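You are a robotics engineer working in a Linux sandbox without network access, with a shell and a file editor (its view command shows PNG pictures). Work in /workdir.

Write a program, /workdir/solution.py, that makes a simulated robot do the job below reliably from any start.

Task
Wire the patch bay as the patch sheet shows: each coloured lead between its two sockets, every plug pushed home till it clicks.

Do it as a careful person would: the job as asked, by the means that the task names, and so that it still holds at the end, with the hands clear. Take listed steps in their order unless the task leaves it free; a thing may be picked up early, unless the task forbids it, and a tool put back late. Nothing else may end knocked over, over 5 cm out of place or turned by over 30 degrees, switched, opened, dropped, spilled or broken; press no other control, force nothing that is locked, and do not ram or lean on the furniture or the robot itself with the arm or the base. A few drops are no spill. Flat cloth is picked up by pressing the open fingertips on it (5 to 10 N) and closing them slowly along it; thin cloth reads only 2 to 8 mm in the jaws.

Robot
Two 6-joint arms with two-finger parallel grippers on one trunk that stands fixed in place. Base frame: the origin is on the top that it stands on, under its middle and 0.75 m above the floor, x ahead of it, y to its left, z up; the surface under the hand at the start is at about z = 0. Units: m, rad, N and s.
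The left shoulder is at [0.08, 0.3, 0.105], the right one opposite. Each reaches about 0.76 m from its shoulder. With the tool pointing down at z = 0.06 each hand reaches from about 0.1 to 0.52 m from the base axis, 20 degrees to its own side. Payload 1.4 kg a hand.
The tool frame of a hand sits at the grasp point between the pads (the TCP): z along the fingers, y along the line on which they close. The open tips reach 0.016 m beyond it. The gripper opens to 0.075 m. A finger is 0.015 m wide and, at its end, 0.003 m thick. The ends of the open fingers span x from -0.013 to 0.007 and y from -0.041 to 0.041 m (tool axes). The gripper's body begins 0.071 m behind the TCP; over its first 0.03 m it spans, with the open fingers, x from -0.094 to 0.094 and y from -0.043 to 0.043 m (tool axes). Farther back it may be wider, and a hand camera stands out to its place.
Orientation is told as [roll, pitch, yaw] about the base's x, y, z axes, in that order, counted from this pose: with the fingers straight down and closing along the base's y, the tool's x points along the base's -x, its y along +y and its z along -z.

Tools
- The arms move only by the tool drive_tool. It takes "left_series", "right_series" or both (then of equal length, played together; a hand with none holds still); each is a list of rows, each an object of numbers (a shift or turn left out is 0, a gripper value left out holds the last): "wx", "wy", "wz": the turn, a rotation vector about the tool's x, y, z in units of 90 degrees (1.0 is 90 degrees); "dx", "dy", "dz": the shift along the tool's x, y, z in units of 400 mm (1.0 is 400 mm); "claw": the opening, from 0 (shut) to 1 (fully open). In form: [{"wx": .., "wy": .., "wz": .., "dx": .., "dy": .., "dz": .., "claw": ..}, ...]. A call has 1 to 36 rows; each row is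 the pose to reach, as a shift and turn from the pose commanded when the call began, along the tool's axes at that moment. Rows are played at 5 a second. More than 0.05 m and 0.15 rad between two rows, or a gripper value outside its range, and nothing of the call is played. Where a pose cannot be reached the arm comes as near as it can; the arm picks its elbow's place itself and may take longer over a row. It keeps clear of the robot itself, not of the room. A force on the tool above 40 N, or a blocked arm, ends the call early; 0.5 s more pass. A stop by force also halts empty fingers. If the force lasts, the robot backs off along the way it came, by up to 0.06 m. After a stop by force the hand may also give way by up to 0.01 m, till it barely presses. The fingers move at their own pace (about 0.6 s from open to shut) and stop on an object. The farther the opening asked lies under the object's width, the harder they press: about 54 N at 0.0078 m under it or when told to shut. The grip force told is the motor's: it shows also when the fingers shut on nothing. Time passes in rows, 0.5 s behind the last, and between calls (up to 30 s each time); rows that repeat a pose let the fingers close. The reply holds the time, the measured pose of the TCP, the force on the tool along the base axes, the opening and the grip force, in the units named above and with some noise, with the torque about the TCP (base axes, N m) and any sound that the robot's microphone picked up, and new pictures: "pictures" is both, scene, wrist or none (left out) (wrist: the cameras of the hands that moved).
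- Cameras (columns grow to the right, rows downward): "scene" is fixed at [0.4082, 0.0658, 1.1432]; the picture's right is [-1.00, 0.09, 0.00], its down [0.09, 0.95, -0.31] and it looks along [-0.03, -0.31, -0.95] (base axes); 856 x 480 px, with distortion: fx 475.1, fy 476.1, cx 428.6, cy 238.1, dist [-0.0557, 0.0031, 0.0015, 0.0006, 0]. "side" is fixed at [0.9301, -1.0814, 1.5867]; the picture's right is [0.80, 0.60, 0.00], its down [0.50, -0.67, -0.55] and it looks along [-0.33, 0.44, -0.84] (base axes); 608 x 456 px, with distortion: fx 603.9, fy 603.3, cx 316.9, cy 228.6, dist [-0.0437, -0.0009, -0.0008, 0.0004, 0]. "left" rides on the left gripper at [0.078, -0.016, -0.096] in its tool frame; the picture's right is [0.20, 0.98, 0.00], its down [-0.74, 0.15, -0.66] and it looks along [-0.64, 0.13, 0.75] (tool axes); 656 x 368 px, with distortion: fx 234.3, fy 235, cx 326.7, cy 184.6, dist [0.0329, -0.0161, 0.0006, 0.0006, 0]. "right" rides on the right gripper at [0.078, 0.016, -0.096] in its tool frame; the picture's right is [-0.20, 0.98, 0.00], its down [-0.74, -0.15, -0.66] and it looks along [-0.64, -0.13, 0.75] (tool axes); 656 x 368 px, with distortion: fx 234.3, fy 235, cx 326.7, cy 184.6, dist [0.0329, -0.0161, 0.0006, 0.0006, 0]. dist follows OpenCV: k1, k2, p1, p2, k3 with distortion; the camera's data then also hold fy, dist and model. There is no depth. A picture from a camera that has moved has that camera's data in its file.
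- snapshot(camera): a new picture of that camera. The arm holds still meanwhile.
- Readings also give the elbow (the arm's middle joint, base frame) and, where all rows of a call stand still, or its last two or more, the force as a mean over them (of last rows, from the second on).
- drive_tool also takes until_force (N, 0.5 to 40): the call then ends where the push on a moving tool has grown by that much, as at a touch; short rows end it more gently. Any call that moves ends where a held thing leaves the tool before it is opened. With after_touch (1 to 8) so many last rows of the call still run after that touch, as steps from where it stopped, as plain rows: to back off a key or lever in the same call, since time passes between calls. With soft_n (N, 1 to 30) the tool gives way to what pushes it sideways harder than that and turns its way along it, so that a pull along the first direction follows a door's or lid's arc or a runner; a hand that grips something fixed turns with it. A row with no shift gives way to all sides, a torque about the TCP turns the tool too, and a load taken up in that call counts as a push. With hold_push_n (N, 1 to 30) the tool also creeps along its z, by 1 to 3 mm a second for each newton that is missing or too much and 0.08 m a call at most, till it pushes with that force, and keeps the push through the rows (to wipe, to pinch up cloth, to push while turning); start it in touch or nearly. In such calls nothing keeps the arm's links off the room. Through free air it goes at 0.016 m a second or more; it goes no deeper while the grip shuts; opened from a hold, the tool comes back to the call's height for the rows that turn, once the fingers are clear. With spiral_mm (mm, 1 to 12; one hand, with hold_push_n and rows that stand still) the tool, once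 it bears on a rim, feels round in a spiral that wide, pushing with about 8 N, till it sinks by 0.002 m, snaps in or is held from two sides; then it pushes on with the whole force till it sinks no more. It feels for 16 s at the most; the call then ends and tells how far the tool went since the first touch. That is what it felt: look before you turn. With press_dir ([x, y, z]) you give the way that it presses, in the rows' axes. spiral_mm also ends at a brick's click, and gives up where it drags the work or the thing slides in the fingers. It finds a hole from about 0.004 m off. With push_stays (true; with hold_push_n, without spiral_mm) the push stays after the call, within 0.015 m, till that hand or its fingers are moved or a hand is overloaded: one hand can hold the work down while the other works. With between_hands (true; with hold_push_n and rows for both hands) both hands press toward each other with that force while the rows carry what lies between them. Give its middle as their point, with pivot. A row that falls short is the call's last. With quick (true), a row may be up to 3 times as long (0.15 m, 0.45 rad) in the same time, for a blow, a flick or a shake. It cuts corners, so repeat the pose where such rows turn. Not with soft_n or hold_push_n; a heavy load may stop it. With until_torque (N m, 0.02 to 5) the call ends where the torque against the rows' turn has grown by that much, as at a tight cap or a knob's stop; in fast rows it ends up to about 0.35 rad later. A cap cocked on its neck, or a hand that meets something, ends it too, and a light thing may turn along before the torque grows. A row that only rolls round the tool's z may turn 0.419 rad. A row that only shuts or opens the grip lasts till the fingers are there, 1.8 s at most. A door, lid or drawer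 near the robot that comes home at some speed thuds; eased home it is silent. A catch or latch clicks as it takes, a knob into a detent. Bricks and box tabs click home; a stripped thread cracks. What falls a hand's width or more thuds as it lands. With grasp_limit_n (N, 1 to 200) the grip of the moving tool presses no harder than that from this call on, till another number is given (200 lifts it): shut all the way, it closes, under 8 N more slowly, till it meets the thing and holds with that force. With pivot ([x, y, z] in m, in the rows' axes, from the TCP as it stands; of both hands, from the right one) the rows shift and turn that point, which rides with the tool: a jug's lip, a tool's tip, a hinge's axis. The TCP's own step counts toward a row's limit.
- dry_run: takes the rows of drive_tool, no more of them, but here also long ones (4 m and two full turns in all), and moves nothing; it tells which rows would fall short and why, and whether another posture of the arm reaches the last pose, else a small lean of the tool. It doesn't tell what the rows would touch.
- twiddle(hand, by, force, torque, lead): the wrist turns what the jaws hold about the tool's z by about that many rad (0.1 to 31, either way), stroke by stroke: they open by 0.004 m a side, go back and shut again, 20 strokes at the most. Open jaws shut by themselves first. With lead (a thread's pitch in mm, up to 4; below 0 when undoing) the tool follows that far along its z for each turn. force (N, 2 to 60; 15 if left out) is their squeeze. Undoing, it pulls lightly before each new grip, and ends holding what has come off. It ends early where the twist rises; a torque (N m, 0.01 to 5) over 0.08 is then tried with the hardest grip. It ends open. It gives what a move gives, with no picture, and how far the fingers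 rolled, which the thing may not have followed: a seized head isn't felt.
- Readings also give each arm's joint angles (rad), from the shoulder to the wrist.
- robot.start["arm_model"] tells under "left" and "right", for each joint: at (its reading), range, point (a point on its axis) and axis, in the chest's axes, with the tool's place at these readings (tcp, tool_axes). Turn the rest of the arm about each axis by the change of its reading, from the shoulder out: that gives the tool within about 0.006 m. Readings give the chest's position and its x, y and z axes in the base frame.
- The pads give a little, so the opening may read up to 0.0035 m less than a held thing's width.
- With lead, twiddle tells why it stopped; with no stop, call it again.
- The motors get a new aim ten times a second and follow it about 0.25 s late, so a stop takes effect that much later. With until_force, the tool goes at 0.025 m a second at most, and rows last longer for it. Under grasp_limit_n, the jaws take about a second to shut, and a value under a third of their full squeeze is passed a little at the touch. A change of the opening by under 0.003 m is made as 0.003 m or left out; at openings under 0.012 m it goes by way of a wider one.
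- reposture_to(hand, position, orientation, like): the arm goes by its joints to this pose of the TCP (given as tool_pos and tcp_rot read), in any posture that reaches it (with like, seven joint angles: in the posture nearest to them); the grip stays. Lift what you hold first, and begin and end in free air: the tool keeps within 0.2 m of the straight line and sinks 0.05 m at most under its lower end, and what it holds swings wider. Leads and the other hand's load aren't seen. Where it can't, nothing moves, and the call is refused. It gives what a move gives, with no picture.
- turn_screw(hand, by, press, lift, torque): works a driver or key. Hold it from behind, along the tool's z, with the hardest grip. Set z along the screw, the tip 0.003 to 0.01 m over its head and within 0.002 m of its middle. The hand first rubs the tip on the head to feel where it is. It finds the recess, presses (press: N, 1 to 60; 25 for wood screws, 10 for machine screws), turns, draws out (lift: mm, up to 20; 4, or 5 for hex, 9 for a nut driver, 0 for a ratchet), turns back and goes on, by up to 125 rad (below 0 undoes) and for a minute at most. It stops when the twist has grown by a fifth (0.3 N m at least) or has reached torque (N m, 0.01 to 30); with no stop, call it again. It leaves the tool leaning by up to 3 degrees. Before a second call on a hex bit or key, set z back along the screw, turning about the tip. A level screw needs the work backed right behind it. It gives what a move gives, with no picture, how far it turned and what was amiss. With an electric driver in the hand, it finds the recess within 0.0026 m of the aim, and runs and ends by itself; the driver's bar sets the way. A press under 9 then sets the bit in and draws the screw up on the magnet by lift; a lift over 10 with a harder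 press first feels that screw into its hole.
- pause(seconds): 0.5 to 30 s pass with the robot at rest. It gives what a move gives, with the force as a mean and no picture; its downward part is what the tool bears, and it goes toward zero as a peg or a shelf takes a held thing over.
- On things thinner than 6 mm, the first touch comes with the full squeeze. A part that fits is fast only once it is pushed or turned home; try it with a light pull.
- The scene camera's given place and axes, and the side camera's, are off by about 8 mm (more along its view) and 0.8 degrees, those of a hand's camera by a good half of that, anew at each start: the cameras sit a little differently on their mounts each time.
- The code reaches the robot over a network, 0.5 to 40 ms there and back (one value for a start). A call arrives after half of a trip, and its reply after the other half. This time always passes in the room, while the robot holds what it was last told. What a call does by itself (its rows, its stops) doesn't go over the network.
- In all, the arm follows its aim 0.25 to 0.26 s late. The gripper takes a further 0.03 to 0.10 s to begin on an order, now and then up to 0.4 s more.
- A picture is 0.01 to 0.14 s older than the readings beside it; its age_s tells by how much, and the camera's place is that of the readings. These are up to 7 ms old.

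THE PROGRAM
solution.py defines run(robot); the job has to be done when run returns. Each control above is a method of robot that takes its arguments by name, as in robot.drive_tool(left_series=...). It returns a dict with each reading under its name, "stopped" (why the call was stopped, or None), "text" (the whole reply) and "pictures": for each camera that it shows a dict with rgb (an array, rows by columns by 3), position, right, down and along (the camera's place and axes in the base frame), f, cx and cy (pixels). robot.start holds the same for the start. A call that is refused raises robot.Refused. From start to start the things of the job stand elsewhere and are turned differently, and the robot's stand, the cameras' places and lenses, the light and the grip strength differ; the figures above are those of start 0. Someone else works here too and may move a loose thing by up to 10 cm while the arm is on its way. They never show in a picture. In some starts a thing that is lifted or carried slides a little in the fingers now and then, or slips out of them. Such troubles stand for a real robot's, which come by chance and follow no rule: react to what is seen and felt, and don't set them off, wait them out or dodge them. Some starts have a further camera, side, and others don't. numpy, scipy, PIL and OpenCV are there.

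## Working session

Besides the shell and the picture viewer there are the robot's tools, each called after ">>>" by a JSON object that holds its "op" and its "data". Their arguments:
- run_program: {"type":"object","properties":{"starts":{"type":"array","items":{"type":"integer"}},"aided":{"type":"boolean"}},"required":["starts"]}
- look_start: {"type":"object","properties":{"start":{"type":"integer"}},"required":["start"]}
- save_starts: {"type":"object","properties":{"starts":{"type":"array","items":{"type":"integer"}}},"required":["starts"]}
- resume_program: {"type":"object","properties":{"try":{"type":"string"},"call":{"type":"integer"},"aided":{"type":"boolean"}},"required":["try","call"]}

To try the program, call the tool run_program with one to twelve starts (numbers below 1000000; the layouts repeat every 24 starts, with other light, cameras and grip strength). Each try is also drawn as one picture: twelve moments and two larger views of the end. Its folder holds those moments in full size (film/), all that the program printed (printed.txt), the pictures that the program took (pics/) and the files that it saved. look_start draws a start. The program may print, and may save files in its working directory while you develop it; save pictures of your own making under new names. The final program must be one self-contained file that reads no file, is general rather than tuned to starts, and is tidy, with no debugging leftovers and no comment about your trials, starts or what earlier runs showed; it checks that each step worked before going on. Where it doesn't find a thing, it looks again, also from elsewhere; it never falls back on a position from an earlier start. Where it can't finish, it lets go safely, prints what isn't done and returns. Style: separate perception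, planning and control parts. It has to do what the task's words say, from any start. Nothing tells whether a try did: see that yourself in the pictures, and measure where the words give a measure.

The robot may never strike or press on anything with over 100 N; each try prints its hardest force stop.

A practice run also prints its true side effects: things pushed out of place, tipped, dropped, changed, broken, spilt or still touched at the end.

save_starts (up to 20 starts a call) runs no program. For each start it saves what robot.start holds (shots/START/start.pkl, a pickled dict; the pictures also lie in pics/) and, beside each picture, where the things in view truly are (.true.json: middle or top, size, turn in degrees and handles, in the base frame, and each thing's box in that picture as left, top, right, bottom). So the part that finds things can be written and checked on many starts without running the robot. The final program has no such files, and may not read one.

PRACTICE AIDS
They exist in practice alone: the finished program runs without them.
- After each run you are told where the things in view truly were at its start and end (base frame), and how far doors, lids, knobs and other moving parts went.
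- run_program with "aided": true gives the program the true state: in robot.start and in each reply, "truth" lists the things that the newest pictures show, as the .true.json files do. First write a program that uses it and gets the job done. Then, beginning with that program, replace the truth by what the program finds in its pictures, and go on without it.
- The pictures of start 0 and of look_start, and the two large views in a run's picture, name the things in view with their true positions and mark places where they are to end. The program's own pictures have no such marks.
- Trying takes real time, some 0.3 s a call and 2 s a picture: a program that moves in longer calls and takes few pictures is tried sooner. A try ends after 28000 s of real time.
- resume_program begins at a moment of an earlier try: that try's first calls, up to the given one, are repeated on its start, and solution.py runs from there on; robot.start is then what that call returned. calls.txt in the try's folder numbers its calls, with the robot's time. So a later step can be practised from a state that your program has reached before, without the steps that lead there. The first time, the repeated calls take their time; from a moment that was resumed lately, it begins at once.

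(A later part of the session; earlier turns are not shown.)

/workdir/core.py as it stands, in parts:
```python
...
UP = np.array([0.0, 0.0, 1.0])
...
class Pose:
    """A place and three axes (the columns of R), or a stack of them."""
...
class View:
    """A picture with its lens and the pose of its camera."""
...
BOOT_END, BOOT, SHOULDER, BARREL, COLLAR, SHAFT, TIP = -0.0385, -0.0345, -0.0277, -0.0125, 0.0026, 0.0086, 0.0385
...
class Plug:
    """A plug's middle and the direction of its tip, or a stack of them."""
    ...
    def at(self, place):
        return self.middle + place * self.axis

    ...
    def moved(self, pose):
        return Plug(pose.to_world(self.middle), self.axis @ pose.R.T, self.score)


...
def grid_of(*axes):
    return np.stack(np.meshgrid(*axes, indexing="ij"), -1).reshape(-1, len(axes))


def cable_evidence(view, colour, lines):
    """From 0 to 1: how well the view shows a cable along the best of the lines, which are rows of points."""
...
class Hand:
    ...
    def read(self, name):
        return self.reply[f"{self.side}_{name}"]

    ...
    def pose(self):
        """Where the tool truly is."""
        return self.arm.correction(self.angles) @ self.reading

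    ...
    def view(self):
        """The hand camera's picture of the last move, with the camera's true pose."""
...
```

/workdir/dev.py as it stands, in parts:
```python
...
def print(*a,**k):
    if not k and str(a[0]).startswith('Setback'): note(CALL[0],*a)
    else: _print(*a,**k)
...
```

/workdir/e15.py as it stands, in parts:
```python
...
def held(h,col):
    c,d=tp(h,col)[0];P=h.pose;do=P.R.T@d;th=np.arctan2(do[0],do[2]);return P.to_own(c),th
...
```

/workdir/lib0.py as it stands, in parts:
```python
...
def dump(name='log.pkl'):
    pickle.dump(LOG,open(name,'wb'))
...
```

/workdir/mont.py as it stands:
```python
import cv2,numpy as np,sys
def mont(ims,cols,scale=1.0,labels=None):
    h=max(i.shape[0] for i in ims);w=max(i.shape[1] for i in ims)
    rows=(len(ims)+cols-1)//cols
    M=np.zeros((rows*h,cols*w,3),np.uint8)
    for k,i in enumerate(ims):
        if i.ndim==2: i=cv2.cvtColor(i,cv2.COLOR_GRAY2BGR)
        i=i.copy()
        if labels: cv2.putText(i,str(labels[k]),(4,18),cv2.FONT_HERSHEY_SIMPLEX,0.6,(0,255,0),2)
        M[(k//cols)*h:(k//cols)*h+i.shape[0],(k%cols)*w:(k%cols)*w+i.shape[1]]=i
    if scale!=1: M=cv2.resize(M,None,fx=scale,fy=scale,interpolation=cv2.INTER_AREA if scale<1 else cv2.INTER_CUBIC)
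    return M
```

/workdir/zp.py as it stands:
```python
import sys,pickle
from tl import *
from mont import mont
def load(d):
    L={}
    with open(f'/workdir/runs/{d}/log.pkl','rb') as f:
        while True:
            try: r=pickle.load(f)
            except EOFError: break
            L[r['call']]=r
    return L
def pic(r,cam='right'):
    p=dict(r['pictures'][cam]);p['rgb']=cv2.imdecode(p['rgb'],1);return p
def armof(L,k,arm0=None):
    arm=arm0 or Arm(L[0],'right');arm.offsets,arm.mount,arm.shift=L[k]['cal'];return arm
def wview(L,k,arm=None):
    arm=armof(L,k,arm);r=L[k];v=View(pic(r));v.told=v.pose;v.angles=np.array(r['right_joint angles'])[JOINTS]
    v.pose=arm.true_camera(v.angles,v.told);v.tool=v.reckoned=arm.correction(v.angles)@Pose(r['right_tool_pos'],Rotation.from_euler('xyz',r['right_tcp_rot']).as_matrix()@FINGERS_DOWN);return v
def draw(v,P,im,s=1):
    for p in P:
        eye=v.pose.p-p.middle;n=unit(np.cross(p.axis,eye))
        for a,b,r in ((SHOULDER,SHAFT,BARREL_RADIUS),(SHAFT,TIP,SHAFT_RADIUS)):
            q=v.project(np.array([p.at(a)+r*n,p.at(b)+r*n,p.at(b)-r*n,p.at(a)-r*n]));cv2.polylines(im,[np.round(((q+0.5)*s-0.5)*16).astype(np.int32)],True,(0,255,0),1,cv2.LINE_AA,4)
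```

View /workdir/v/a.png

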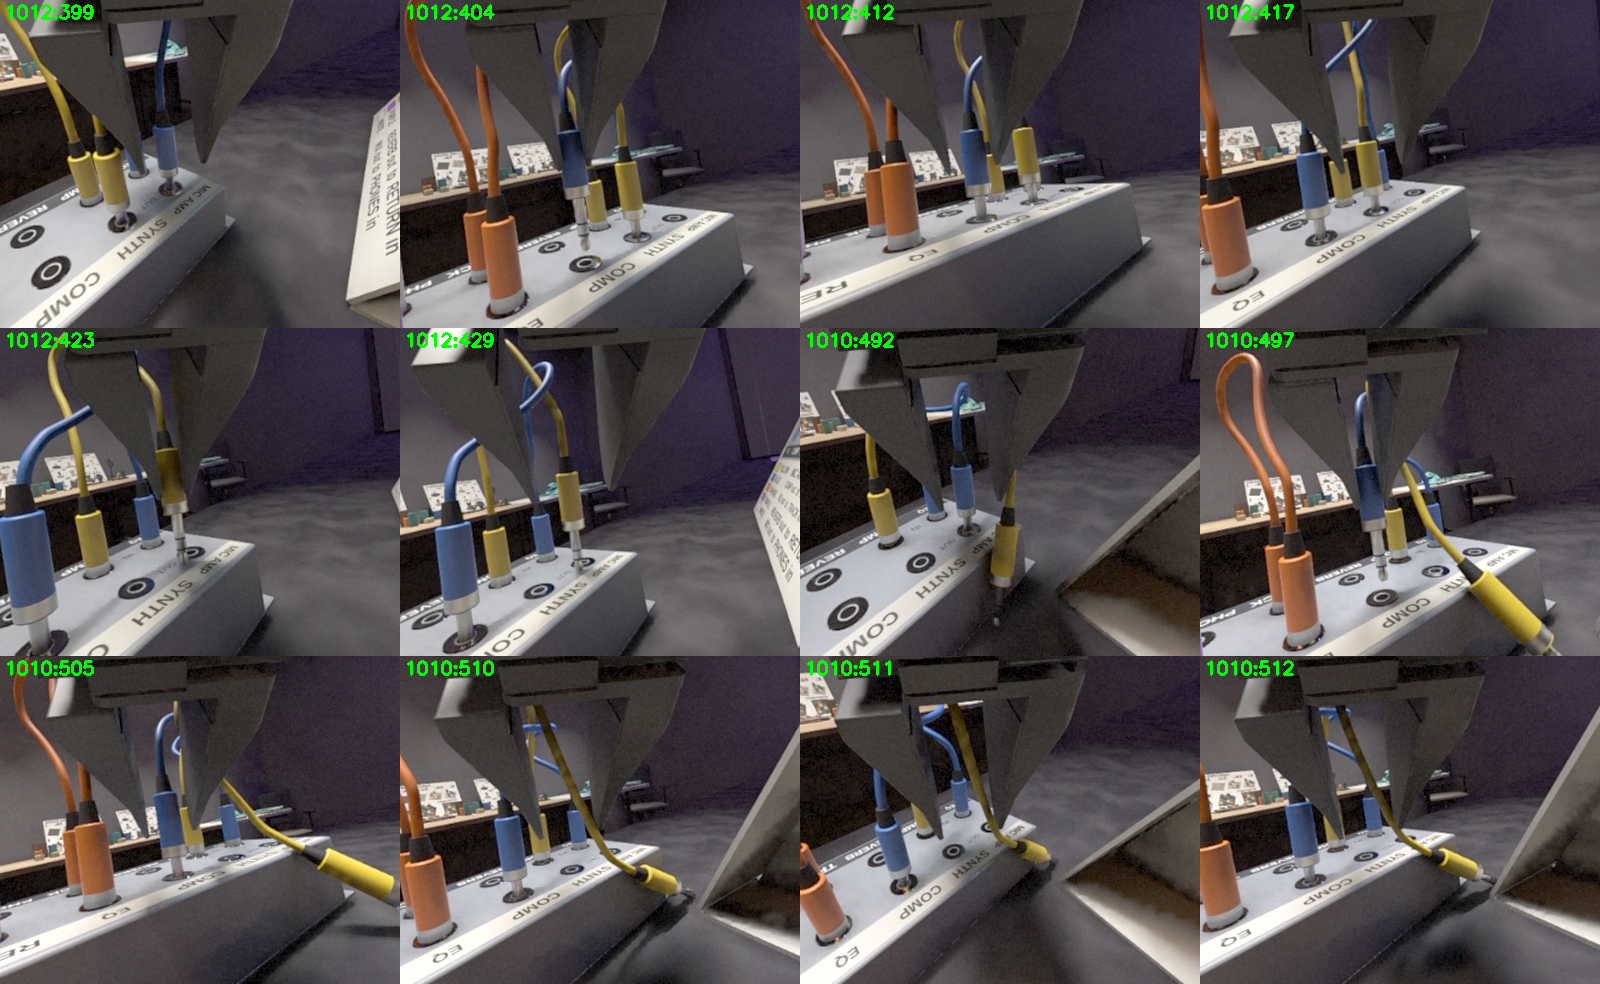

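```bash
cd /workdir && cp -r src src_045 && cat src/30_plugs.py src/32_clutter.py
```

```text
# =============================================================================
# Perception: plugs
# =============================================================================

# Places along a plug, counted from its middle toward its tip, and its radii.
BOOT_END, BOOT, SHOULDER, BARREL, COLLAR, SHAFT, TIP = -0.0385, -0.0345, -0.0277, -0.0125, 0.0026, 0.0086, 0.0385
RINGS = (0.0231, 0.0291)
BARREL_RADIUS, SHAFT_RADIUS = 0.0072, 0.0032
PLUG_SPACING = 0.048

# Hue as an angle in the plane (log red/green, log green/blue), its spread, and the least chroma.
HUES = {"yellow": (80, 20, 0.5), "orange": (47, 17, 0.7), "purple": (-56, 25, 0.3), "blue": (-132, 25, 0.3), "white": None}


class Plug:
    """A plug's middle and the direction of its tip, or a stack of them."""

    def __init__(self, middle, axis, score=0.0):
        self.middle, self.axis, self.score = np.asarray(middle, float), unit(axis), score
        self.doubt = 0.0

    @staticmethod
    def through(point, place, axis):
        """The plug whose given place along it lies at the point."""
        return Plug(point - place * unit(axis), axis)

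    def at(self, place):
        return self.middle + place * self.axis

    @property
    def tip(self):
        return self.at(TIP)

    @property
    def lean(self):
        return np.degrees(np.arccos(np.clip(-self.axis[..., 2], -1, 1)))

    def gaps(self, points, start=BOOT_END):
        """How far points are from the plug's axis between the given place and its tip."""
        along = np.clip((points - self.middle) @ self.axis, start, TIP)
        return norm(points - self.at(along[..., None]))

    def moved(self, pose):
        return Plug(pose.to_world(self.middle), self.axis @ pose.R.T, self.score)


def loose_in(hole):
    """A plug that sits in the hole short of home."""
    return Plug.through(hole - 0.017 * UP, TIP, -UP)


def colour_match(logs, colour):
    """From 0 to 1, how well logarithms of (red, green, blue) fit the colour's name."""
    u, v = logs[..., 0] - logs[..., 1], logs[..., 1] - logs[..., 2]
    chroma = np.hypot(u, v)
    if not HUES.get(colour):
        lit = ramp(logs[..., 1], 3.0, 4.2) if colour == "white" else 1.0
        return lit * ramp(np.hypot(u - 0.04, v - 0.04), 0.45, 0.22)
    hue, spread, least = HUES[colour]
    off = (np.degrees(np.arctan2(v, u)) - hue + 180) % 360 - 180
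    return ramp(chroma, 0.5 * least, 1.3 * least) * ramp(abs(off), 1.2 * spread, 0.6 * spread)


def channels_of(view, colour):
    """Brightness, two chroma channels and the match with the colour, as one image."""
    if colour not in view.channels:
        logs = cv2.GaussianBlur(view.logs, (0, 0), 0.8)
        image = np.dstack([cv2.GaussianBlur(view.grey, (0, 0), 0.5), logs[..., 0] - logs[..., 1],
                           logs[..., 1] - logs[..., 2], colour_match(logs, colour)])
        view.channels[colour] = image.astype(np.float32)
    return view.channels[colour]


def probe_table():
    """Groups of points on a plug as a camera sees it.

    A point is (along, aside, toward the camera) in metres, then (along, aside) in steps of about a pixel.
    """
    def front(place, radius, angle, step=0):
        return place, radius * np.sin(angle), radius * np.cos(angle), step, 0

    def flanks(places, radius):
        return [[(place, side * radius, 0, 0, side * step) for place in places for side in (-1, 1)] for step in (-1, 1)]

    def across(place, radius, angles):
        return [[front(place, radius, angle, step) for angle in angles] for step in (-1, 1)]

    barrel = np.linspace(SHOULDER + 0.004, COLLAR - 0.003, 4)
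    return {
        "skin": [[front(place, BARREL_RADIUS, angle) for place in barrel] for angle in (-0.6, 0, 0.6)],
        "barrel flanks": flanks(barrel, BARREL_RADIUS),
        "collar flanks": flanks([(COLLAR + SHAFT) / 2], BARREL_RADIUS),
        "shaft flanks": flanks([0.014, 0.020, 0.0263], SHAFT_RADIUS),
        "boot flanks": flanks([-0.033], 0.004),
        "shoulder": across(SHOULDER, BARREL_RADIUS, (-0.4, 0, 0.4)),
        "collar": across(COLLAR, BARREL_RADIUS, (-0.6, 0, 0.6)),
        "collar end": across(SHAFT, BARREL_RADIUS, (-0.9, 0.9)),
        "boot": [[front(-0.034, 0.004, angle) for angle in (-0.3, 0.3)]],
        "cable": [[front(place, 0.0025, 0) for place in (-0.043, -0.049)]],
        "rings": [[front(place + shift, SHAFT_RADIUS, angle) for place in RINGS for angle in (-0.4, 0.4)]
                  for shift in (-0.0024, 0, 0.0024)],
        "beside": [[(place, side * 0.011, 0, 0, side) for place in barrel[1:3] for side in (-1, 1)]],
    }


PROBES = {name: np.array(points, float) for name, points in probe_table().items()}


def plug_evidence(view, colour, plugs, blur=0.0, shaft=1.0):
    """From about 0 to 1 for each of the plugs: how well the view shows it. A blur forgives that much error."""
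    eye = view.pose.p - plugs.middle
    aside = unit(np.cross(plugs.axis, eye))
    axes = np.stack([plugs.axis, aside, np.cross(aside, plugs.axis)], 1)
    pixel = norm(eye) / view.focal[0]
    step = np.maximum(pixel, blur)
    table = np.concatenate([points.reshape(-1, 5) for points in PROBES.values()])
    own = table[:, :3] + step[:, None, None] * np.pad(table[:, 3:], ((0, 0), (0, 1)))
    values = view.sample(channels_of(view, colour), plugs.middle[:, None] + own @ axes)
    ends = np.cumsum([points[..., 0].size for points in PROBES.values()])[:-1]
    seen = {name: part.reshape((len(step),) + points.shape[:2] + (4,))
            for (name, points), part in zip(PROBES.items(), np.split(values, ends, axis=1))}

    def soft(x, scale=0.35):
        return x / (abs(x) + scale)

    def edge(name):
        jump = seen[name][:, 0] - seen[name][:, 1]
        return soft(norm(jump[..., :3] * [1, 0.7, 0.7])).mean(axis=1)

    def mean(name, channel):
        return seen[name][..., channel].mean(axis=(1, 2))

    skin, rings = seen["skin"], seen["rings"][..., 0]
    tint = mean("skin", 3)
    rough = soft(norm(np.diff(skin[..., :3], axis=2)), 0.6).mean(axis=(1, 2))
    shoulder = soft(np.diff(seen["shoulder"][..., 0], axis=1)).mean(axis=(1, 2))
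    boot = soft(skin[:, 1, :, 0].mean(axis=1) - mean("boot", 0))
    ring = soft(np.minimum(rings[:, 0], rings[:, 2]) - rings[:, 1], 0.2).mean(axis=1)
    score = (2.5 * edge("barrel flanks") + 0.7 * edge("collar flanks") + 0.4 * edge("boot flanks") + shoulder + 0.7 * boot
             + edge("collar") + 0.6 * edge("collar end") - 2.0 * rough + 2.0 * tint + 0.5 * mean("cable", 3)
             + shaft * (1.2 * edge("shaft flanks") + 1.5 * ring * ramp(step, 0.0016, 0.0008)))
    if HUES.get(colour):
        score -= 0.7 * mean("beside", 3) + 0.7 * seen["collar"][:, 1, :, 3].mean(axis=1)
    inside = (skin[..., 0] > 0).all(axis=(1, 2))
    return inside * score * (0.4 + 0.6 * ramp(tint, 0.0, 0.4)) / (6.0 + 1.2 * shaft)


def best_plug(judge, build, seeds, spread, rounds=7, starts=4, count=150):
    """Climb from the best seeds to the parameters whose plug the judge likes most.

    build makes plugs of parameters; judge(plugs, blur) scores them; spread is how far apart the seeds are.
    """
    random = np.random.default_rng(0)
    scores = np.concatenate([judge(build(seeds[i:i + 2000]), 0.002) for i in range(0, len(seeds), 2000)])
    chosen = []
    for index in np.argsort(-scores)[:200]:
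        if len(chosen) < starts and all(np.abs((seeds[index] - other) / spread).max() > 2 for other in chosen):
            chosen.append(seeds[index])
    found = []
    for centre in chosen:
        shape = np.diag(np.square(spread))
        for blur in np.geomspace(0.0015, 0.0002, rounds):
            tries = np.vstack([centre, random.multivariate_normal(centre, shape, count)])
            elite = tries[np.argsort(-judge(build(tries), blur))[:count // 8]]
            shape = 0.25 * shape + 0.9 * np.cov(elite.T)
            centre = elite[:count // 20].mean(axis=0)
        plugs = build(centre[None])
        found.append(Plug(plugs.middle[0], plugs.axis[0], float(judge(plugs, 0.0)[0])))
    return sorted(found, key=lambda plug: -plug.score)


def judge_in(views, colour, shaft=1.0):
    return lambda plugs, blur: np.mean([plug_evidence(view, colour, plugs, blur, shaft) for view in views], axis=0) - plugs.doubt


def grid_of(*axes):
    return np.stack(np.meshgrid(*axes, indexing="ij"), -1).reshape(-1, len(axes))


def cable_evidence(view, colour, lines):
    """From 0 to 1: how well the view shows a cable along the best of the lines, which are rows of points."""
    across = unit(np.cross(np.gradient(lines, axis=-2), lines - view.pose.p))
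    middle, left, right = (view.sample(channels_of(view, colour), lines + shift * across) for shift in (0.0, -0.0055, 0.0055))
    if HUES[colour]:
        hue, _, least = HUES[colour]
        weights, tint = np.array([0, np.cos(np.radians(hue)), np.sin(np.radians(hue)), 0]) / least, 1.0
    else:
        weights, tint = np.array([1.4, 0, 0, 0]), middle[..., 3]
    ridge = tint * ramp(middle @ weights - np.maximum(left @ weights, right @ weights), 0.05, 0.5)
    return np.where(view.sample(view.open, lines) > 0.5, ridge, 0.4).mean(axis=-1).max()


def trailing_cables(plug):
    """Lines along which the cable may leave a lying plug."""
    aside, skew, bend = grid_of([-0.002, 0.0, 0.002], np.arange(-0.24, 0.25, 0.06), np.arange(-12, 12.1, 1.5)).T[..., None]
    run = np.arange(0.005, 0.06, 0.005)
    off = aside + skew * run + bend * run ** 2
    return plug.at(BOOT_END - run[:, None]) + off[..., None] * np.cross(plug.axis, UP) - 0.003 * UP


def hanging_side(view, colour, held):
    """To which side of the upright plug in the jaws its cable hangs down: 1 left, -1 right, 0 if that isn't plain."""
    drop = np.arange(0.0, 0.055, 0.005)[:, None]
    top = held.moved(view.tool).at(COLLAR)
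    aside, slant = grid_of(np.arange(0.018, 0.1, 0.0015), np.arange(-0.4, 0.41, 0.05)).T[..., None, None]
    left, right = (cable_evidence(view, colour, top - drop * UP + side * (aside + slant * drop) * view.tool.R[:, 1]) for side in (1, -1))
    return int(np.sign(left - right)) if abs(left - right) > 0.3 else 0


def lying_plugs(view, colour, centre, reach, cable_weight=0.3):
    """Plugs that lie flat on the table within reach (x, y) of the centre; the best first."""
    places = grid_of(*[np.arange(at - half, at + half, 0.004) for at, half in zip(centre, reach)], [BARREL_RADIUS])
    ring = np.column_stack([np.cos(np.arange(8) * np.pi / 4), np.sin(np.arange(8) * np.pi / 4), np.zeros(8)])
    blob = view.sample(channels_of(view, colour), places[:, None] + 0.003 * ring[::2]).mean(axis=1)
    likely = blob[:, 3] * view.sample(view.open, places)
    if not HUES[colour]:
        around = np.sort(view.sample(view.grey, places[:, None] + 0.016 * ring), axis=1)[:, 4]
        likely *= ramp(blob[:, 0], 3.5, 5.6) * ramp(blob[:, 0] - around, 0.1, 0.8)
    chosen = np.argsort(-likely)[:600]
    chosen = chosen[likely[chosen] > 0.15]
    if not len(chosen):
        return []
    seeds = np.array([[x, y, angle] for x, y, _ in places[chosen] for angle in np.radians(np.arange(0, 360, 15))])

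    def build(x):
        axis = np.column_stack([np.cos(x[:, 2]), np.sin(x[:, 2]), np.zeros(len(x))])
        return Plug.through(np.column_stack([x[:, :2], np.full(len(x), BARREL_RADIUS)]), BARREL, axis)
    judge, spread = judge_in([view], colour), np.array([0.003, 0.003, 0.15])
    plugs = best_plug(judge, build, seeds, spread, starts=6)
    flips = [np.append(plug.at(BARREL)[:2], np.arctan2(-plug.axis[1], -plug.axis[0])) for plug in distinct(plugs)[:3]]
    plugs += [best_plug(judge, build, flip[None], spread)[0] for flip in flips]
    for plug in plugs:
        plug.score += cable_weight * (cable_evidence(view, colour, trailing_cables(plug)) - 0.9)
    return distinct([plug for plug in plugs if view.sample(view.open, plug.at(BARREL)) > 0.5])


def distinct(plugs, apart=0.012):
    """The best of the plugs in each place, the best of all first."""
    kept = []
    for plug in sorted(plugs, key=lambda plug: -plug.score):
        if all(norm(plug.at(BARREL) - other.at(BARREL)) > apart for other in kept):
            kept.append(plug)
    return kept


def held_plug(views, colour, guess, spread):
    """The plug in the jaws, in the tool's frame, from views in which it sat the same way."""
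    def build(x):
        pitch = np.arctan2(guess.axis[0], guess.axis[2]) + x[:, 3]
        axis = np.column_stack([np.sin(pitch), x[:, 4], np.cos(pitch)])
        facing = np.column_stack([np.cos(pitch), np.zeros(len(x)), -np.sin(pitch)])
        plugs = Plug(guess.middle * [1, 0, 1] + x[:, :1] * axis + x[:, 1:2] * facing + x[:, 2:3] * [0, 1, 0], axis)
        plugs.doubt = 0.008 * np.sum(np.square(x / doubt), axis=1)
        return plugs

    def judge(plugs, blur):
        return np.mean([plug_evidence(view, colour, plugs.moved(view.tool), blur) for view in views], axis=0) - plugs.doubt
    colour = colour if HUES[colour] else "grey"
    doubt = np.array([3 * spread, spread, 0.002, 15 * spread, 0.03])
    seeds = np.random.default_rng(0).normal(size=(1200, 5)) * doubt
    return best_plug(judge, build, seeds, np.array([0.002, 0.002, 0.001, 0.04, 0.02]), rounds=10, starts=2)[0]


def standing_plugs(view, colour, near, reach, holes, most_lean=27):
    """Plugs whose tips rest on the bay, or loosely in one of the holes, within reach of a point; the best first."""
    def build(x):
        lean = np.maximum(norm(x[:, 3:]), 1e-6)[:, None]
        plugs = Plug.through(near * [1, 1, 0] + x[:, :3] + BAY_HEIGHT * UP, TIP, np.column_stack([x[:, 3:] * np.sin(lean) / lean, -np.cos(lean)]))
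        in_hole = norm(plugs.tip[:, None, :2] - holes[:, :2]).min(axis=1, initial=1.0) < 0.005
        rise = x[:, 2] - SHAFT_RADIUS * (1 - np.cos(lean[:, 0]))
        plugs.doubt = 0.02 * np.square((rise - np.where(in_hole, np.clip(rise, -0.01, 0.0), 0.0)) / 0.002)
        return plugs
    most = np.radians(most_lean)
    count = int(np.clip(1.2e8 * (reach * most) ** 2, 2000, 300000))
    seeds = np.random.default_rng(0).uniform([-reach, -reach, -0.002, -most, -most], [reach, reach, 0.002, most, most], (count, 5))
    seeds = seeds[norm(seeds[:, 3:]) < most + 0.15]
    image, plugs = channels_of(view, colour), build(seeds)
    skin, boot = (view.sample(image, np.stack([plugs.at(place) for place in places])).mean(axis=0) for places in ((-0.021, -0.004), (BOOT,)))
    seeds = seeds[np.argsort(-skin[:, 3] - 0.5 * ramp(skin[:, 0] - boot[:, 0], -0.3, 1.0))[:20000]]
    sunk = [np.append((hole - near)[:2], [-0.009, *lean]) for hole in holes if norm((hole - near)[:2]) < 1.4 * reach
            for lean in grid_of([-0.1, 0.0, 0.1], [-0.1, 0.0, 0.1])]
    seeds = np.vstack([seeds, *sunk])
    return distinct(best_plug(judge_in([view], colour), build, seeds, np.array([0.004, 0.004, 0.002, 0.08, 0.08]), rounds=10))


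def seated_plug(views, colour, hole):
    """The plug that sits in a socket, loosely or all the way home."""
    def build(x):
        plugs = Plug.through(hole + x[:, :3] * [1, 1, 0], SHAFT + abs(x[:, 2:3]), np.column_stack([x[:, 3:], -np.ones(len(x))]))
        wobble = np.interp(abs(x[:, 2]), [0.012, 0.018], [0.03, 0.12])
        plugs.doubt = 0.02 * (np.square(norm(x[:, :2]) / 0.002) + np.square(norm(x[:, 3:]) / wobble) + np.maximum(abs(x[:, 2]) / 0.022, 1) ** 8 - 1)
        return plugs
    seeds = np.random.default_rng(0).uniform([-0.002, -0.002, 0, -0.12, -0.12], [0.002, 0.002, 0.022, 0.12, 0.12], (900, 5))
    return best_plug(judge_in(views, colour, 0.0), build, seeds, np.array([0.001, 0.001, 0.003, 0.04, 0.04]), starts=2)[0]


class Clutter:
    """A map of where leads of other colours than one lie on the table."""

    CELL = 0.002

    def __init__(self, colour, centre):
        self.colours = [other for other in HUES if other != colour]
        self.grid = plane_grid(0.22, 0.58, self.CELL) + centre * [1, 1, 0] + 0.004 * UP
        self.taken = np.zeros(self.grid.shape[:2], bool)
        self.distances = np.ones(self.grid.shape[:2], np.float32)

    def update(self, view, own_plugs, reach):
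        """Take over what the view shows within reach of its camera."""
        pixels = view.project(self.grid)
        shown = (sample_image(view.open, pixels) > 0.99) & (norm(self.grid - view.pose.p) < reach)
        logs = cv2.GaussianBlur(sample_image(view.logs, pixels), (0, 0), 0.5)

        def standing_out(image):
            image = np.where(shown, image, 9.0).astype(np.float32)
            return cv2.morphologyEx(image, cv2.MORPH_TOPHAT, cv2.getStructuringElement(cv2.MORPH_ELLIPSE, (11, 11)))
        bright = ramp(standing_out(logs.max(axis=-1)), 0.3, 0.7)
        not_metal = np.all([np.ones_like(shown)] + [plug.gaps(self.grid, COLLAR) > 0.009 for plug in own_plugs], axis=0)
        matches = [colour_match(logs, colour) * bright * (True if HUES[colour] else not_metal) for colour in self.colours]
        self.taken = np.where(shown, np.max(matches, axis=0) > 0.45, self.taken)
        count, labels, stats, _ = cv2.connectedComponentsWithStats(self.taken.astype(np.uint8))
        self.taken &= stats[labels, cv2.CC_STAT_AREA] >= 12
        self.distances = cv2.distanceTransform((~self.taken).astype(np.uint8), cv2.DIST_L2, 3) * self.CELL

    def gaps(self, points):
        """How far points on the table are from the nearest of these leads."""
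        cells = np.round((points - self.grid[0, 0])[..., :2] / self.CELL).astype(int)
        cells = np.clip(cells, 0, np.array(self.taken.shape) - 1)
        return self.distances[cells[..., 0], cells[..., 1]]
```

```bash
cd /workdir && cat t51.py | head -60; cat tl.py | head -30; cat t31.py | head -30; ls runs | tail -80 | tr '\n' ' '; df -h . | tail -1
```

```text
import glob,re,sys,numpy as np
def ah(h): h=np.radians(h);return np.array([np.cos(h),np.sin(h),0])
rows=[]
for d in sorted(sum([glob.glob(f'runs/{p}*') for p in sys.argv[1:]],[])):
    try: T=open(d+'/trace.txt').read().split('\n')
    except: continue
    h=0;cur=None
    for l in T:
        m=re.match(r'(\d+) (\S*) t=\S+ p=\[.*?\] (-?\d+)/(-?\d+)/\S+ e=\[(.*?)\]',l)
        if m: h=int(m[3]);call=m[1];tag=m[2];e=np.array(m[5].split(),float)
        if m and cur and tag=='take_free.take_upright': cur['e']=max(cur.get('e',0),np.linalg.norm(e))
        if l.startswith('     hanging'):
            P=re.findall(r'\[([-\d ]+)\]/(\d+)',l)
            if len(P)==2:
                P=sorted([(np.array(a.split(),float),int(b)) for a,b in P],key=lambda x:-x[0][2]);v=P[1][0]-P[0][0]
                cur=dict(run=d[6:].replace('start','')+':'+call,side=l.split()[1],hang=(round(v@ah(h)),round(v@ah(h+90)),round(v[2]),P[1][1]),land=[],ok='');rows.append(cur)
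            else: cur=None
        if cur and 'held th' in l: 
            m=re.search(r'tip \[(.*?)\]',l);tip=np.array(m[1].split(),float) if m else tip
        m=re.match(r'\s+< find_standing P\(\[(.*?)\] \[(.*?)\] ([\d.]+)',l)
        if m and cur and tag=='set_in.land':
            c=np.array(m[1].split(),float);a=np.array(m[2].split(),float);v=c+38.5*a-tip
            cur['land'].append((round(v@ah(h)),round(v@ah(h+90)),round(np.degrees(np.arcsin(-a@ah(h)))),round(np.degrees(np.arcsin(-a@ah(h+90))))))
        if cur and l.startswith('   < find_standing None') and tag=='set_in.land': cur['land'].append(None)
        if cur and l.startswith('   < take_free'): cur['ok']+='T'
        if cur and l.startswith('   < take_upright None'): cur['ok']+='n'
if __name__=='__main__':
    H=np.array([r['hang'] for r in rows]);print(len(rows),np.percentile(H*np.where(H[:,1:2]<0,[1,-1,1,1],1),[2,10,50,90,98],axis=0))
    print('e',np.percentile([r['e'] for r in rows if 'e' in r and r['ok']=='T'],[50,75,90,95,100]))
    for r in rows:
        if len(r['land'])>1 or r['ok']!='T' or r.get('e',0)>14 or abs(r['hang'][0])>18 or r['hang'][2]<-75: print(r['run'],r['side'],r['hang'],r['land'],r['ok'],round(r.get('e',0)))
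import pickle,json,glob,os
from core import *
np.set_printoptions(precision=3,suppress=True,linewidth=200)
COLS=['purple','yellow','white','blue','orange']
def axis(t):
    y=np.radians(t['yaw']);k=np.radians(t['tilt'])
    return np.array([-np.sin(y)*np.sin(k),np.cos(y)*np.sin(k),-np.cos(k)])
def true_plugs(T,col):
    out=[];K=[np.array(t['corners']) for t in T if t['name']==col+' patch lead']
    for t in T:
        if t['name']!=col+' jack plug': continue
        c=np.array(t['centre']);d=axis(t)
        if K:
            k=K[0][np.argmin(abs(norm(K[0]-c)-0.0385))]
            if abs(norm(k-c)-0.0385)<0.003:
                e=unit(c-k);tl=np.radians(t['tilt']);d=np.append(unit(e[:2])*np.sin(tl),-np.cos(tl)) if norm(e[:2])>1e-6 else e
        out.append((c,d))
    return out
def start(i): return pickle.load(open(f'/workdir/shots/{i}/start.pkl','rb'))
def truth(i):
    T=[]
    for n in('scene','side','right','left'):
        f=f'/workdir/shots/{i}/pics/000_{n}.true.json'
        if os.path.exists(f):
            for t in json.load(open(f))['things']:
                if not any(t['name']==u['name'] and t['centre']==u['centre'] for u in T): T.append(t)
    return T
from zp import *
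import glob,core
class U(pickle.Unpickler):
    def persistent_load(s,k): return None if k in('robot','reply') else getattr(core,k[1:])
def jobof(run,i=0):
    job=U(open(sorted(glob.glob(f"/workdir/runs/{run}/ck_*"))[i],"rb")).load()[0];job.room.arm=job.hand.arm;return job
if __name__=='__main__':
  for run in ('030_start0',):
    job=jobof(run);F=job.fitter;room=job.room;arm=job.hand.arm
    for n,taken in ((0,[1,2]),(1,[2]),(2,[1,3]),(3,[4]),(4,[3]),(5,[4]),(6,[0]),(7,[0,1]),(9,[2]),(10,[3]),(11,[4])):
        h=best_heading(room,room.holes[n],taken);t=55 if n<6 else 45;p=tool_at(PAD,room.holes[n]+0.032*UP,h,t);o=room.holes[n]*[1,1,0]
        place=o-0.036*ahead(h);z=p.to_world(CORNER)[2]
        P=[stance_near(arm,room,CORNER,place+zz*UP,h,s) for zz,s in ((z+0.004,t),(z+0.03,min(t,50)),(0.275,42))]+[stance_near(arm,room,PAD,o-0.01*ahead(h)+0.23*UP,h,30.0),stance_near(arm,room,PAD,o-0.036*ahead(h)+0.22*UP,h,40.0)]
        print(n,h,*['%.0f/%.0f c%.0f t%.0f|'%(*stance_of(q),(q.to_world(CORNER)-o)@ahead(h)*1e3,(q.to_world(FINGERTIP)-o)@ahead(h)*1e3) for q in P],arm.reaches(tool_at(FINGERTIP,o+0.14*UP,h,15.),0.03),'%.0f'%(room.clearance(tool_at(FINGERTIP,o+0.09*UP,h,15.))*1e3))
031_start1 031_start2 031_start3 031_start4 032_start2 033_start2 034_start10 034_start5 034_start7 034_start8 035_start7 036_start11 036_start12 036_start13 036_start15 036_start16 036_start17 036_start18 036_start19 036_start20 036_start21 036_start22 036_start23 037_start14 037_start5 038_start25 038_start26 038_start27 038_start28 038_start30 038_start31 038_start33 038_start35 038_start40 038_start41 038_start43 038_start47 039_start25 039_start26 039_start27 039_start28 039_start30 039_start31 039_start33 039_start35 039_start40 039_start41 039_start43 039_start47 040_start28 041_start26 042_start25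 043_start2401 043_start2405 043_start2407 043_start2408 043_start2410 043_start2412 043_start2413 043_start2414 043_start2415 043_start2419 043_start2421 043_start2422 044_start2419 044_start2422 044_start43 044_start46 045_start1008 045_start1009 045_start1010 045_start1011 045_start1012 045_start1013 045_start1014 045_start1016 045_start1017 045_start1018 045_start1019 045_start1020 /dev/vda        252G   14G   68G  17% /
```

```bash
cd /workdir && cat > t55.py <<'E'
# collect hoist views (and the stand_up / landing views round them) with truth
from zp import *
import re,glob
out=[]
for d in sorted(glob.glob('runs/03[689]*')+glob.glob('runs/04[345]*')):
    T=open(d+'/trace.txt').read().split('\n');L=None;col=None;held=None
    for i,l in enumerate(T):
        m=re.match(r'(\d+) (\S*) t=',l)
        if m: call=int(m[1])
        m=re.match(r'\s+lying_plugs (\w+)',l)
        if m: col=m[1]
        m=re.match(r'\s+< stand_up P\(\[(.*?)\] \[(.*?)\]',l)
        if m: held=(np.array(m[1].split(),float)/1000,np.array(m[2].split(),float));up=call
        if l.startswith('     hanging') and held is not None:
            m=re.findall(r'\[([-\d ]+)\]',l)
            if len(m)<3: continue
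            L=L or load(d[5:])
            if 0 not in L: break
            ks=[up,call]+[k for k in range(call+1,call+5) if k in L and 'right' in L[k]['pictures'] and L[k]['tag'].endswith('land')][:1]
            V=[]
            for k in ks:
                v=wview(L,k);V.append((k,L[k]['pictures']['right'],v.pose.p,v.pose.R,v.tool.p,v.tool.R))
            out.append(dict(run=d[5:],col=col,held=held,said=int(l.split()[1]),off=np.array(m[2].split(),float),V=V))
pickle.dump(out,open('hang.pkl','wb'));print(len(out))
E
time python3 t55.py; cat > t56.py <<'E'
from zp import *
D=pickle.load(open('hang.pkl','rb'))
def mk(x):
    k,p,cp,cR,tp,tR=x;p=dict(p);p['rgb']=cv2.imdecode(p['rgb'],1);v=View(p);v.pose=Pose(cp,cR);v.tool=Pose(tp,tR);return v
def ev(view,colour,held):
    drop = np.arange(0.0, 0.055, 0.005)[:, None]
    top = held.moved(view.tool).at(COLLAR)
    aside, slant = grid_of(np.arange(0.018, 0.1, 0.0015), np.arange(-0.4, 0.41, 0.05)).T[..., None, None]
    return [cable_evidence(view, colour, top - drop * UP + side * (aside + slant * drop) * view.tool.R[:, 1]) for side in (1, -1)]
if __name__=='__main__':
  n=0;ims=[];lab=[]
  for d in D:
    s=np.sign(d['off'][1]);held=Plug(*d['held'])
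    E=[ev(mk(x),d['col'],held)[::int(s) or 1] for x in d['V']]
    if E[1][0]-E[1][1]<0.3:
        print(d['run'],d['V'][1][0],d['col'],d['off'],np.round(E,2).tolist())
        im=mk(d['V'][1]).rgb[::-1,::-1,::-1][40:,130:570];ims.append((255*(im/255.)**0.6).astype(np.uint8));lab.append(d['run'])
  print(len(D),sum(d['off'][1]<0 for d in D))
  cv2.imwrite('v/a.png',mont(ims[-12:],4,1,lab[-12:]))
E
python3 t56.py
```

```text
200
039_start25 246 white [34. -7. 81.] [[0.42, 0.16], [0.45, 0.57], [0.38, 0.21]]
039_start25 299 white [ 33. -10.  86.] [[0.44, 0.22], [0.49, 0.38], [0.64, 0.18]]
039_start25 334 white [ 45. -13.  67.] [[0.3, 0.1], [0.4, 0.36], [0.57, 0.15]]
039_start25 388 white [ 49. -17.  64.] [[0.37, 0.12], [0.42, 0.37], [0.43, 0.18]]
039_start25 423 white [ 44. -12.  88.] [[0.43, 0.14], [0.58, 0.41], [0.28, 0.25]]
039_start25 459 white [ 51. -15.  78.] [[0.37, 0.11], [0.43, 0.39], [0.34, 0.18]]
039_start25 486 white [ 56. -11.  85.] [[0.34, 0.17], [0.49, 0.49], [0.39, 0.22]]
039_start25 520 white [ 8. 12. 27.] [[0.04, 0.14], [0.28, 0.19], [0.21, 0.25]]
039_start31 465 white [99. 28. 48.] [[0.29, 0.19], [0.46, 0.29], [0.28, 0.34]]
039_start31 545 white [-3.  4. 26.] [[0.22, 0.13], [0.21, 0.31], [0.21, 0.39]]
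043_start2408 180 white [ 88. -41.  89.] [[0.4, 0.12], [0.52, 0.49], [0.4, 0.16]]
043_start2410 189 white [ 90. -43.  87.] [[0.36, 0.26], [0.45, 0.4], [0.44, 0.22]]
043_start2415 186 white [ 38. -11.  49.] [[0.37, 0.2], [0.5, 0.41], [0.54, 0.22]]
044_start2419 75 blue [ 70. -39.  86.] [[0.24, 0.22], [0.65, 0.43], [0.55, 0.32]]
044_start46 25 blue [40. 12. 45.] [[0.55, 0.2], [0.5, 0.4], [0.31, 0.23]]
044_start46 54 blue [105. -52.  79.] [[0.66, 0.19], [0.73, 0.48], [0.39, 0.38]]
045_start1010 181 white [ 87. -48.  97.] [[0.66, 0.07], [0.58, 0.35], [0.31, 0.23]]
045_start1010 237 white [178.   2. 117.] [[0.11, 0.27], [0.26, 0.28], [0.18, 0.29]]
045_start1010 328 white [75. 42. 69.] [[0.23, 0.02], [0.31, 0.18], [0.27, 0.27]]
045_start1010 380 white [13.  2. 13.] [[0.06, 0.21], [0.35, 0.34], [0.29, 0.27]]
045_start1016 190 white [ 89. -32.  95.] [[0.55, 0.12], [0.54, 0.24], [0.47, 0.18]]
045_start1016 266 white [166. -34.  99.] [[0.79, 0.06], [0.5, 0.26], [0.27, 0.27]]
045_start1016 292 white [157. -46. 100.] [[0.54, 0.1], [0.45, 0.22], [0.46, 0.24]]
045_start1018 182 white [ 94. -40.  92.] [[0.68, 0.23], [0.66, 0.4], [0.51, 0.16]]
200 33
real	0m13.722s
user	0m10.645s
sys	0m2.816s
```

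View /workdir/v/a.png

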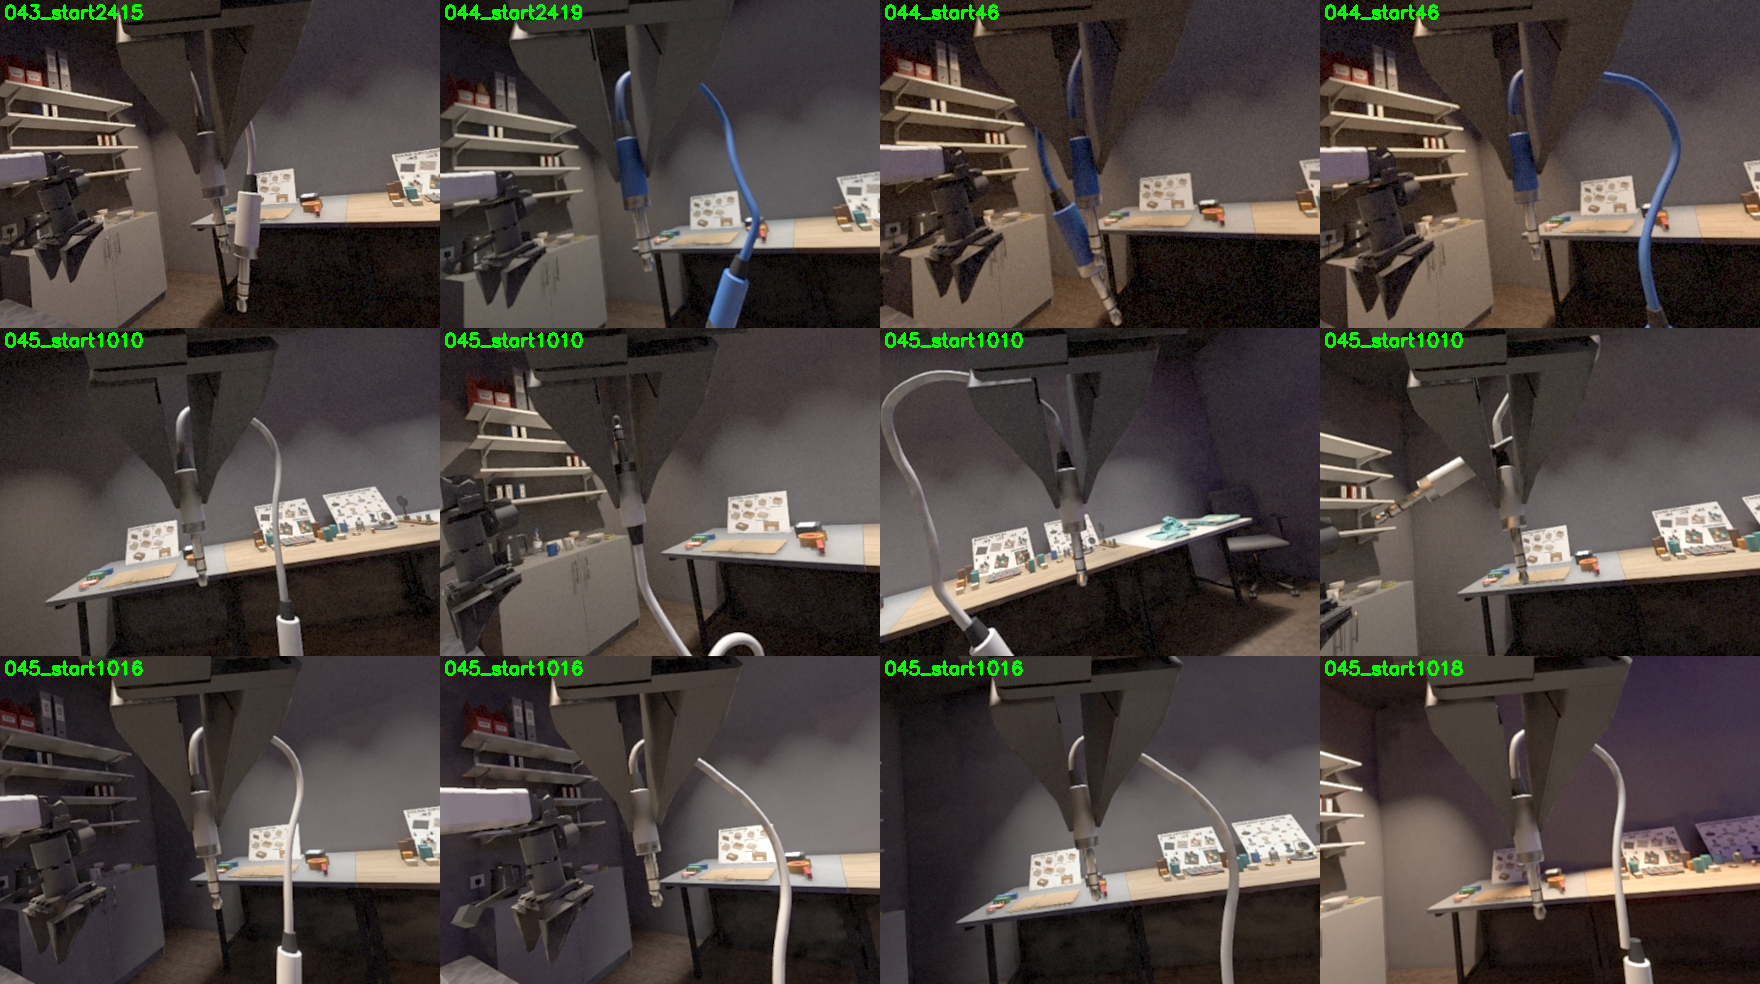

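```bash
cd /workdir && cat > t57.py <<'E'
from t56 import *
import re,glob
M=[]
for d in D:
    s=np.sign(d['off'][1]);held=Plug(*d['held'])
    if abs(d['off'][1])<20: continue
    E=np.array([ev(mk(x),d['col'],held)[::int(s)] for x in d['V'][:2]]);M.append(E[:,0]-E[:,1])
    if M[-1].sum()<0.45 or M[-1][0]<0.2: print(d['run'],d['V'][1][0],d['col'],d['off'],M[-1].round(2))
M=np.array(M);print(np.percentile(M,[0,2,10,50],axis=0))
# widths after take_upright against the first grip
R=[]
for d in sorted(glob.glob('runs/03[9]*')+glob.glob('runs/04[345]*')):
    T=open(d+'/trace.txt').read().split('\n');ref=[];w=None
    for i,l in enumerate(T):
        m=re.match(r'(\d+) (\S*) t=.* w=([\d.]+)',l)
        if m: call,tag,w=int(m[1]),m[2],float(m[3])
        if l.startswith('   < stand_up P'): ref.append(w)
        if l.startswith('   < take_upright P') and ref:
            h=[x for x in T[i:i+12] if 'held th' in x][:1]
            R.append((w-np.median(ref),d[5:],call,tag,w,h[0][10:45] if h else ''))
print(len(R),np.percentile([r[0] for r in R],[1,3,5,10,25,50,90]))
for r in sorted(R)[:14]: print(round(r[0],1),*r[1:])
E
python3 t57.py
```

```text
039_start25 71 yellow [77. 39. 81.] [0.02 0.84]
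039_start26 44 blue [ 84. -50.  73.] [-0.    0.53]
039_start26 114 yellow [73. 36. 92.] [0.2  0.71]
039_start26 218 white [89. 54. 74.] [0.12 0.41]
039_start28 24 blue [ 85. -53.  82.] [0.1  0.66]
039_start28 96 yellow [79. 47. 82.] [0.18 0.72]
039_start28 237 white [83. 56. 75.] [-0.19  0.63]
039_start30 187 white [89. 66. 82.] [0.16 0.75]
039_start30 256 purple [81. 33. 79.] [0.13 0.66]
039_start31 413 white [91. 39. 75.] [0.17 0.36]
039_start31 465 white [99. 28. 48.] [0.1  0.18]
039_start33 133 orange [93. 58. 70.] [0.2  0.89]
039_start33 191 white [95. 59. 72.] [0.12 0.67]
039_start35 180 white [90. 61. 82.] [0.08 0.54]
039_start40 130 orange [91. 61. 78.] [0.07 0.87]
039_start40 181 white [84. 65. 90.] [-0.04  0.64]
039_start41 20 blue [86. 57. 84.] [0.1  0.76]
039_start41 188 white [89. 63. 90.] [0.02 0.67]
039_start43 381 white [77. 54. 69.] [-0.03  0.45]
039_start47 179 white [82. 52. 87.] [0.13 0.74]
043_start2408 180 white [ 88. -41.  89.] [0.28 0.03]
043_start2410 189 white [ 90. -43.  87.] [0.1  0.06]
043_start2412 186 white [88. 62. 81.] [-0.16  0.59]
043_start2414 197 white [87. 51. 99.] [-0.15  0.74]
043_start2421 177 white [83. 64. 98.] [-0.29  0.48]
043_start2422 25 blue [45. 20. 78.] [0.15 0.58]
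044_start2419 75 blue [ 70. -39.  86.] [0.01 0.22]
044_start43 51 blue [ 70. -34.  89.] [0.12 0.55]
044_start43 95 blue [ 65. -34.  79.] [0.08 0.34]
045_start1009 183 white [106.  63.  93.] [-0.15  0.38]
045_start1010 272 white [ 94. -40.  80.] [-0.11  0.6 ]
045_start1010 328 white [75. 42. 69.] [0.21 0.13]
045_start1012 154 orange [99. 65. 60.] [0.17 0.78]
045_start1012 200 white [87. 66. 75.] [0.05 0.56]
045_start1013 25 blue [ 80.  66. 106.] [0.14 0.75]
045_start1013 202 white [ 66. -28.  89.] [0.1  0.61]
045_start1014 189 white [89. 62. 84.] [-0.01  0.9 ]
045_start1019 186 white [94. 61. 69.] [0.1  0.64]
045_start1020 194 white [93. 62. 76.] [0.14 0.82]
[[-0.295  0.032]
 [-0.147  0.206]
 [ 0.099  0.419]
 [ 0.391  0.69 ]]
321 [-0.84 -0.3  -0.2   0.    0.    0.    0.4 ]
-1.2 039_start47 253 take_free.take_upright 11.2 th=54 [5.7 0.0 21.3] 1.00 tip [308.
-1.0 039_start28 465 unplug.take_upright 11.2 
-0.9 045_start1016 206 take_free.take_upright 11.5 th=50 [5.1 -0.3 20.9] 0.97 tip [269
-0.9 045_start1016 542 unplug.take_upright 11.7 
-0.6 039_start26 456 unplug.take_upright 11.9 
-0.4 043_start2415 209 take_free.take_upright 12.2 th=55 [10.5 0.0 21.2] 0.95 tip [267
-0.4 043_start2422 52 take_free.take_upright 12.2 th=46 [21.2 -4.6 26.8] 0.56 tip [27
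-0.3 039_start26 423 unplug.take_upright 12.2 
-0.3 045_start1013 347 take_free.take_upright 12.2 th=50 [5.2 -1.9 18.7] 0.99 tip [304
-0.3 039_start33 91 take_free.take_upright 12.4 th=53 [6.1 0.6 19.0] 0.96 tip [307.
-0.3 039_start33 257 take_free.take_upright 12.4 th=44 [4.3 0.3 19.7] 0.95 tip [311.
-0.3 039_start40 290 unplug.take_upright 12.4 th=52 [8.2 0.2 18.9] 1.03 tip [267.
-0.3 045_start1018 40 take_free.take_upright 12.4 th=53 [8.3 -0.1 20.9] 0.92 tip [308
-0.3 045_start1020 219 take_free.take_upright 12.4 th=52 [6.1 -0.1 19.3] 1.01 tip [305
```

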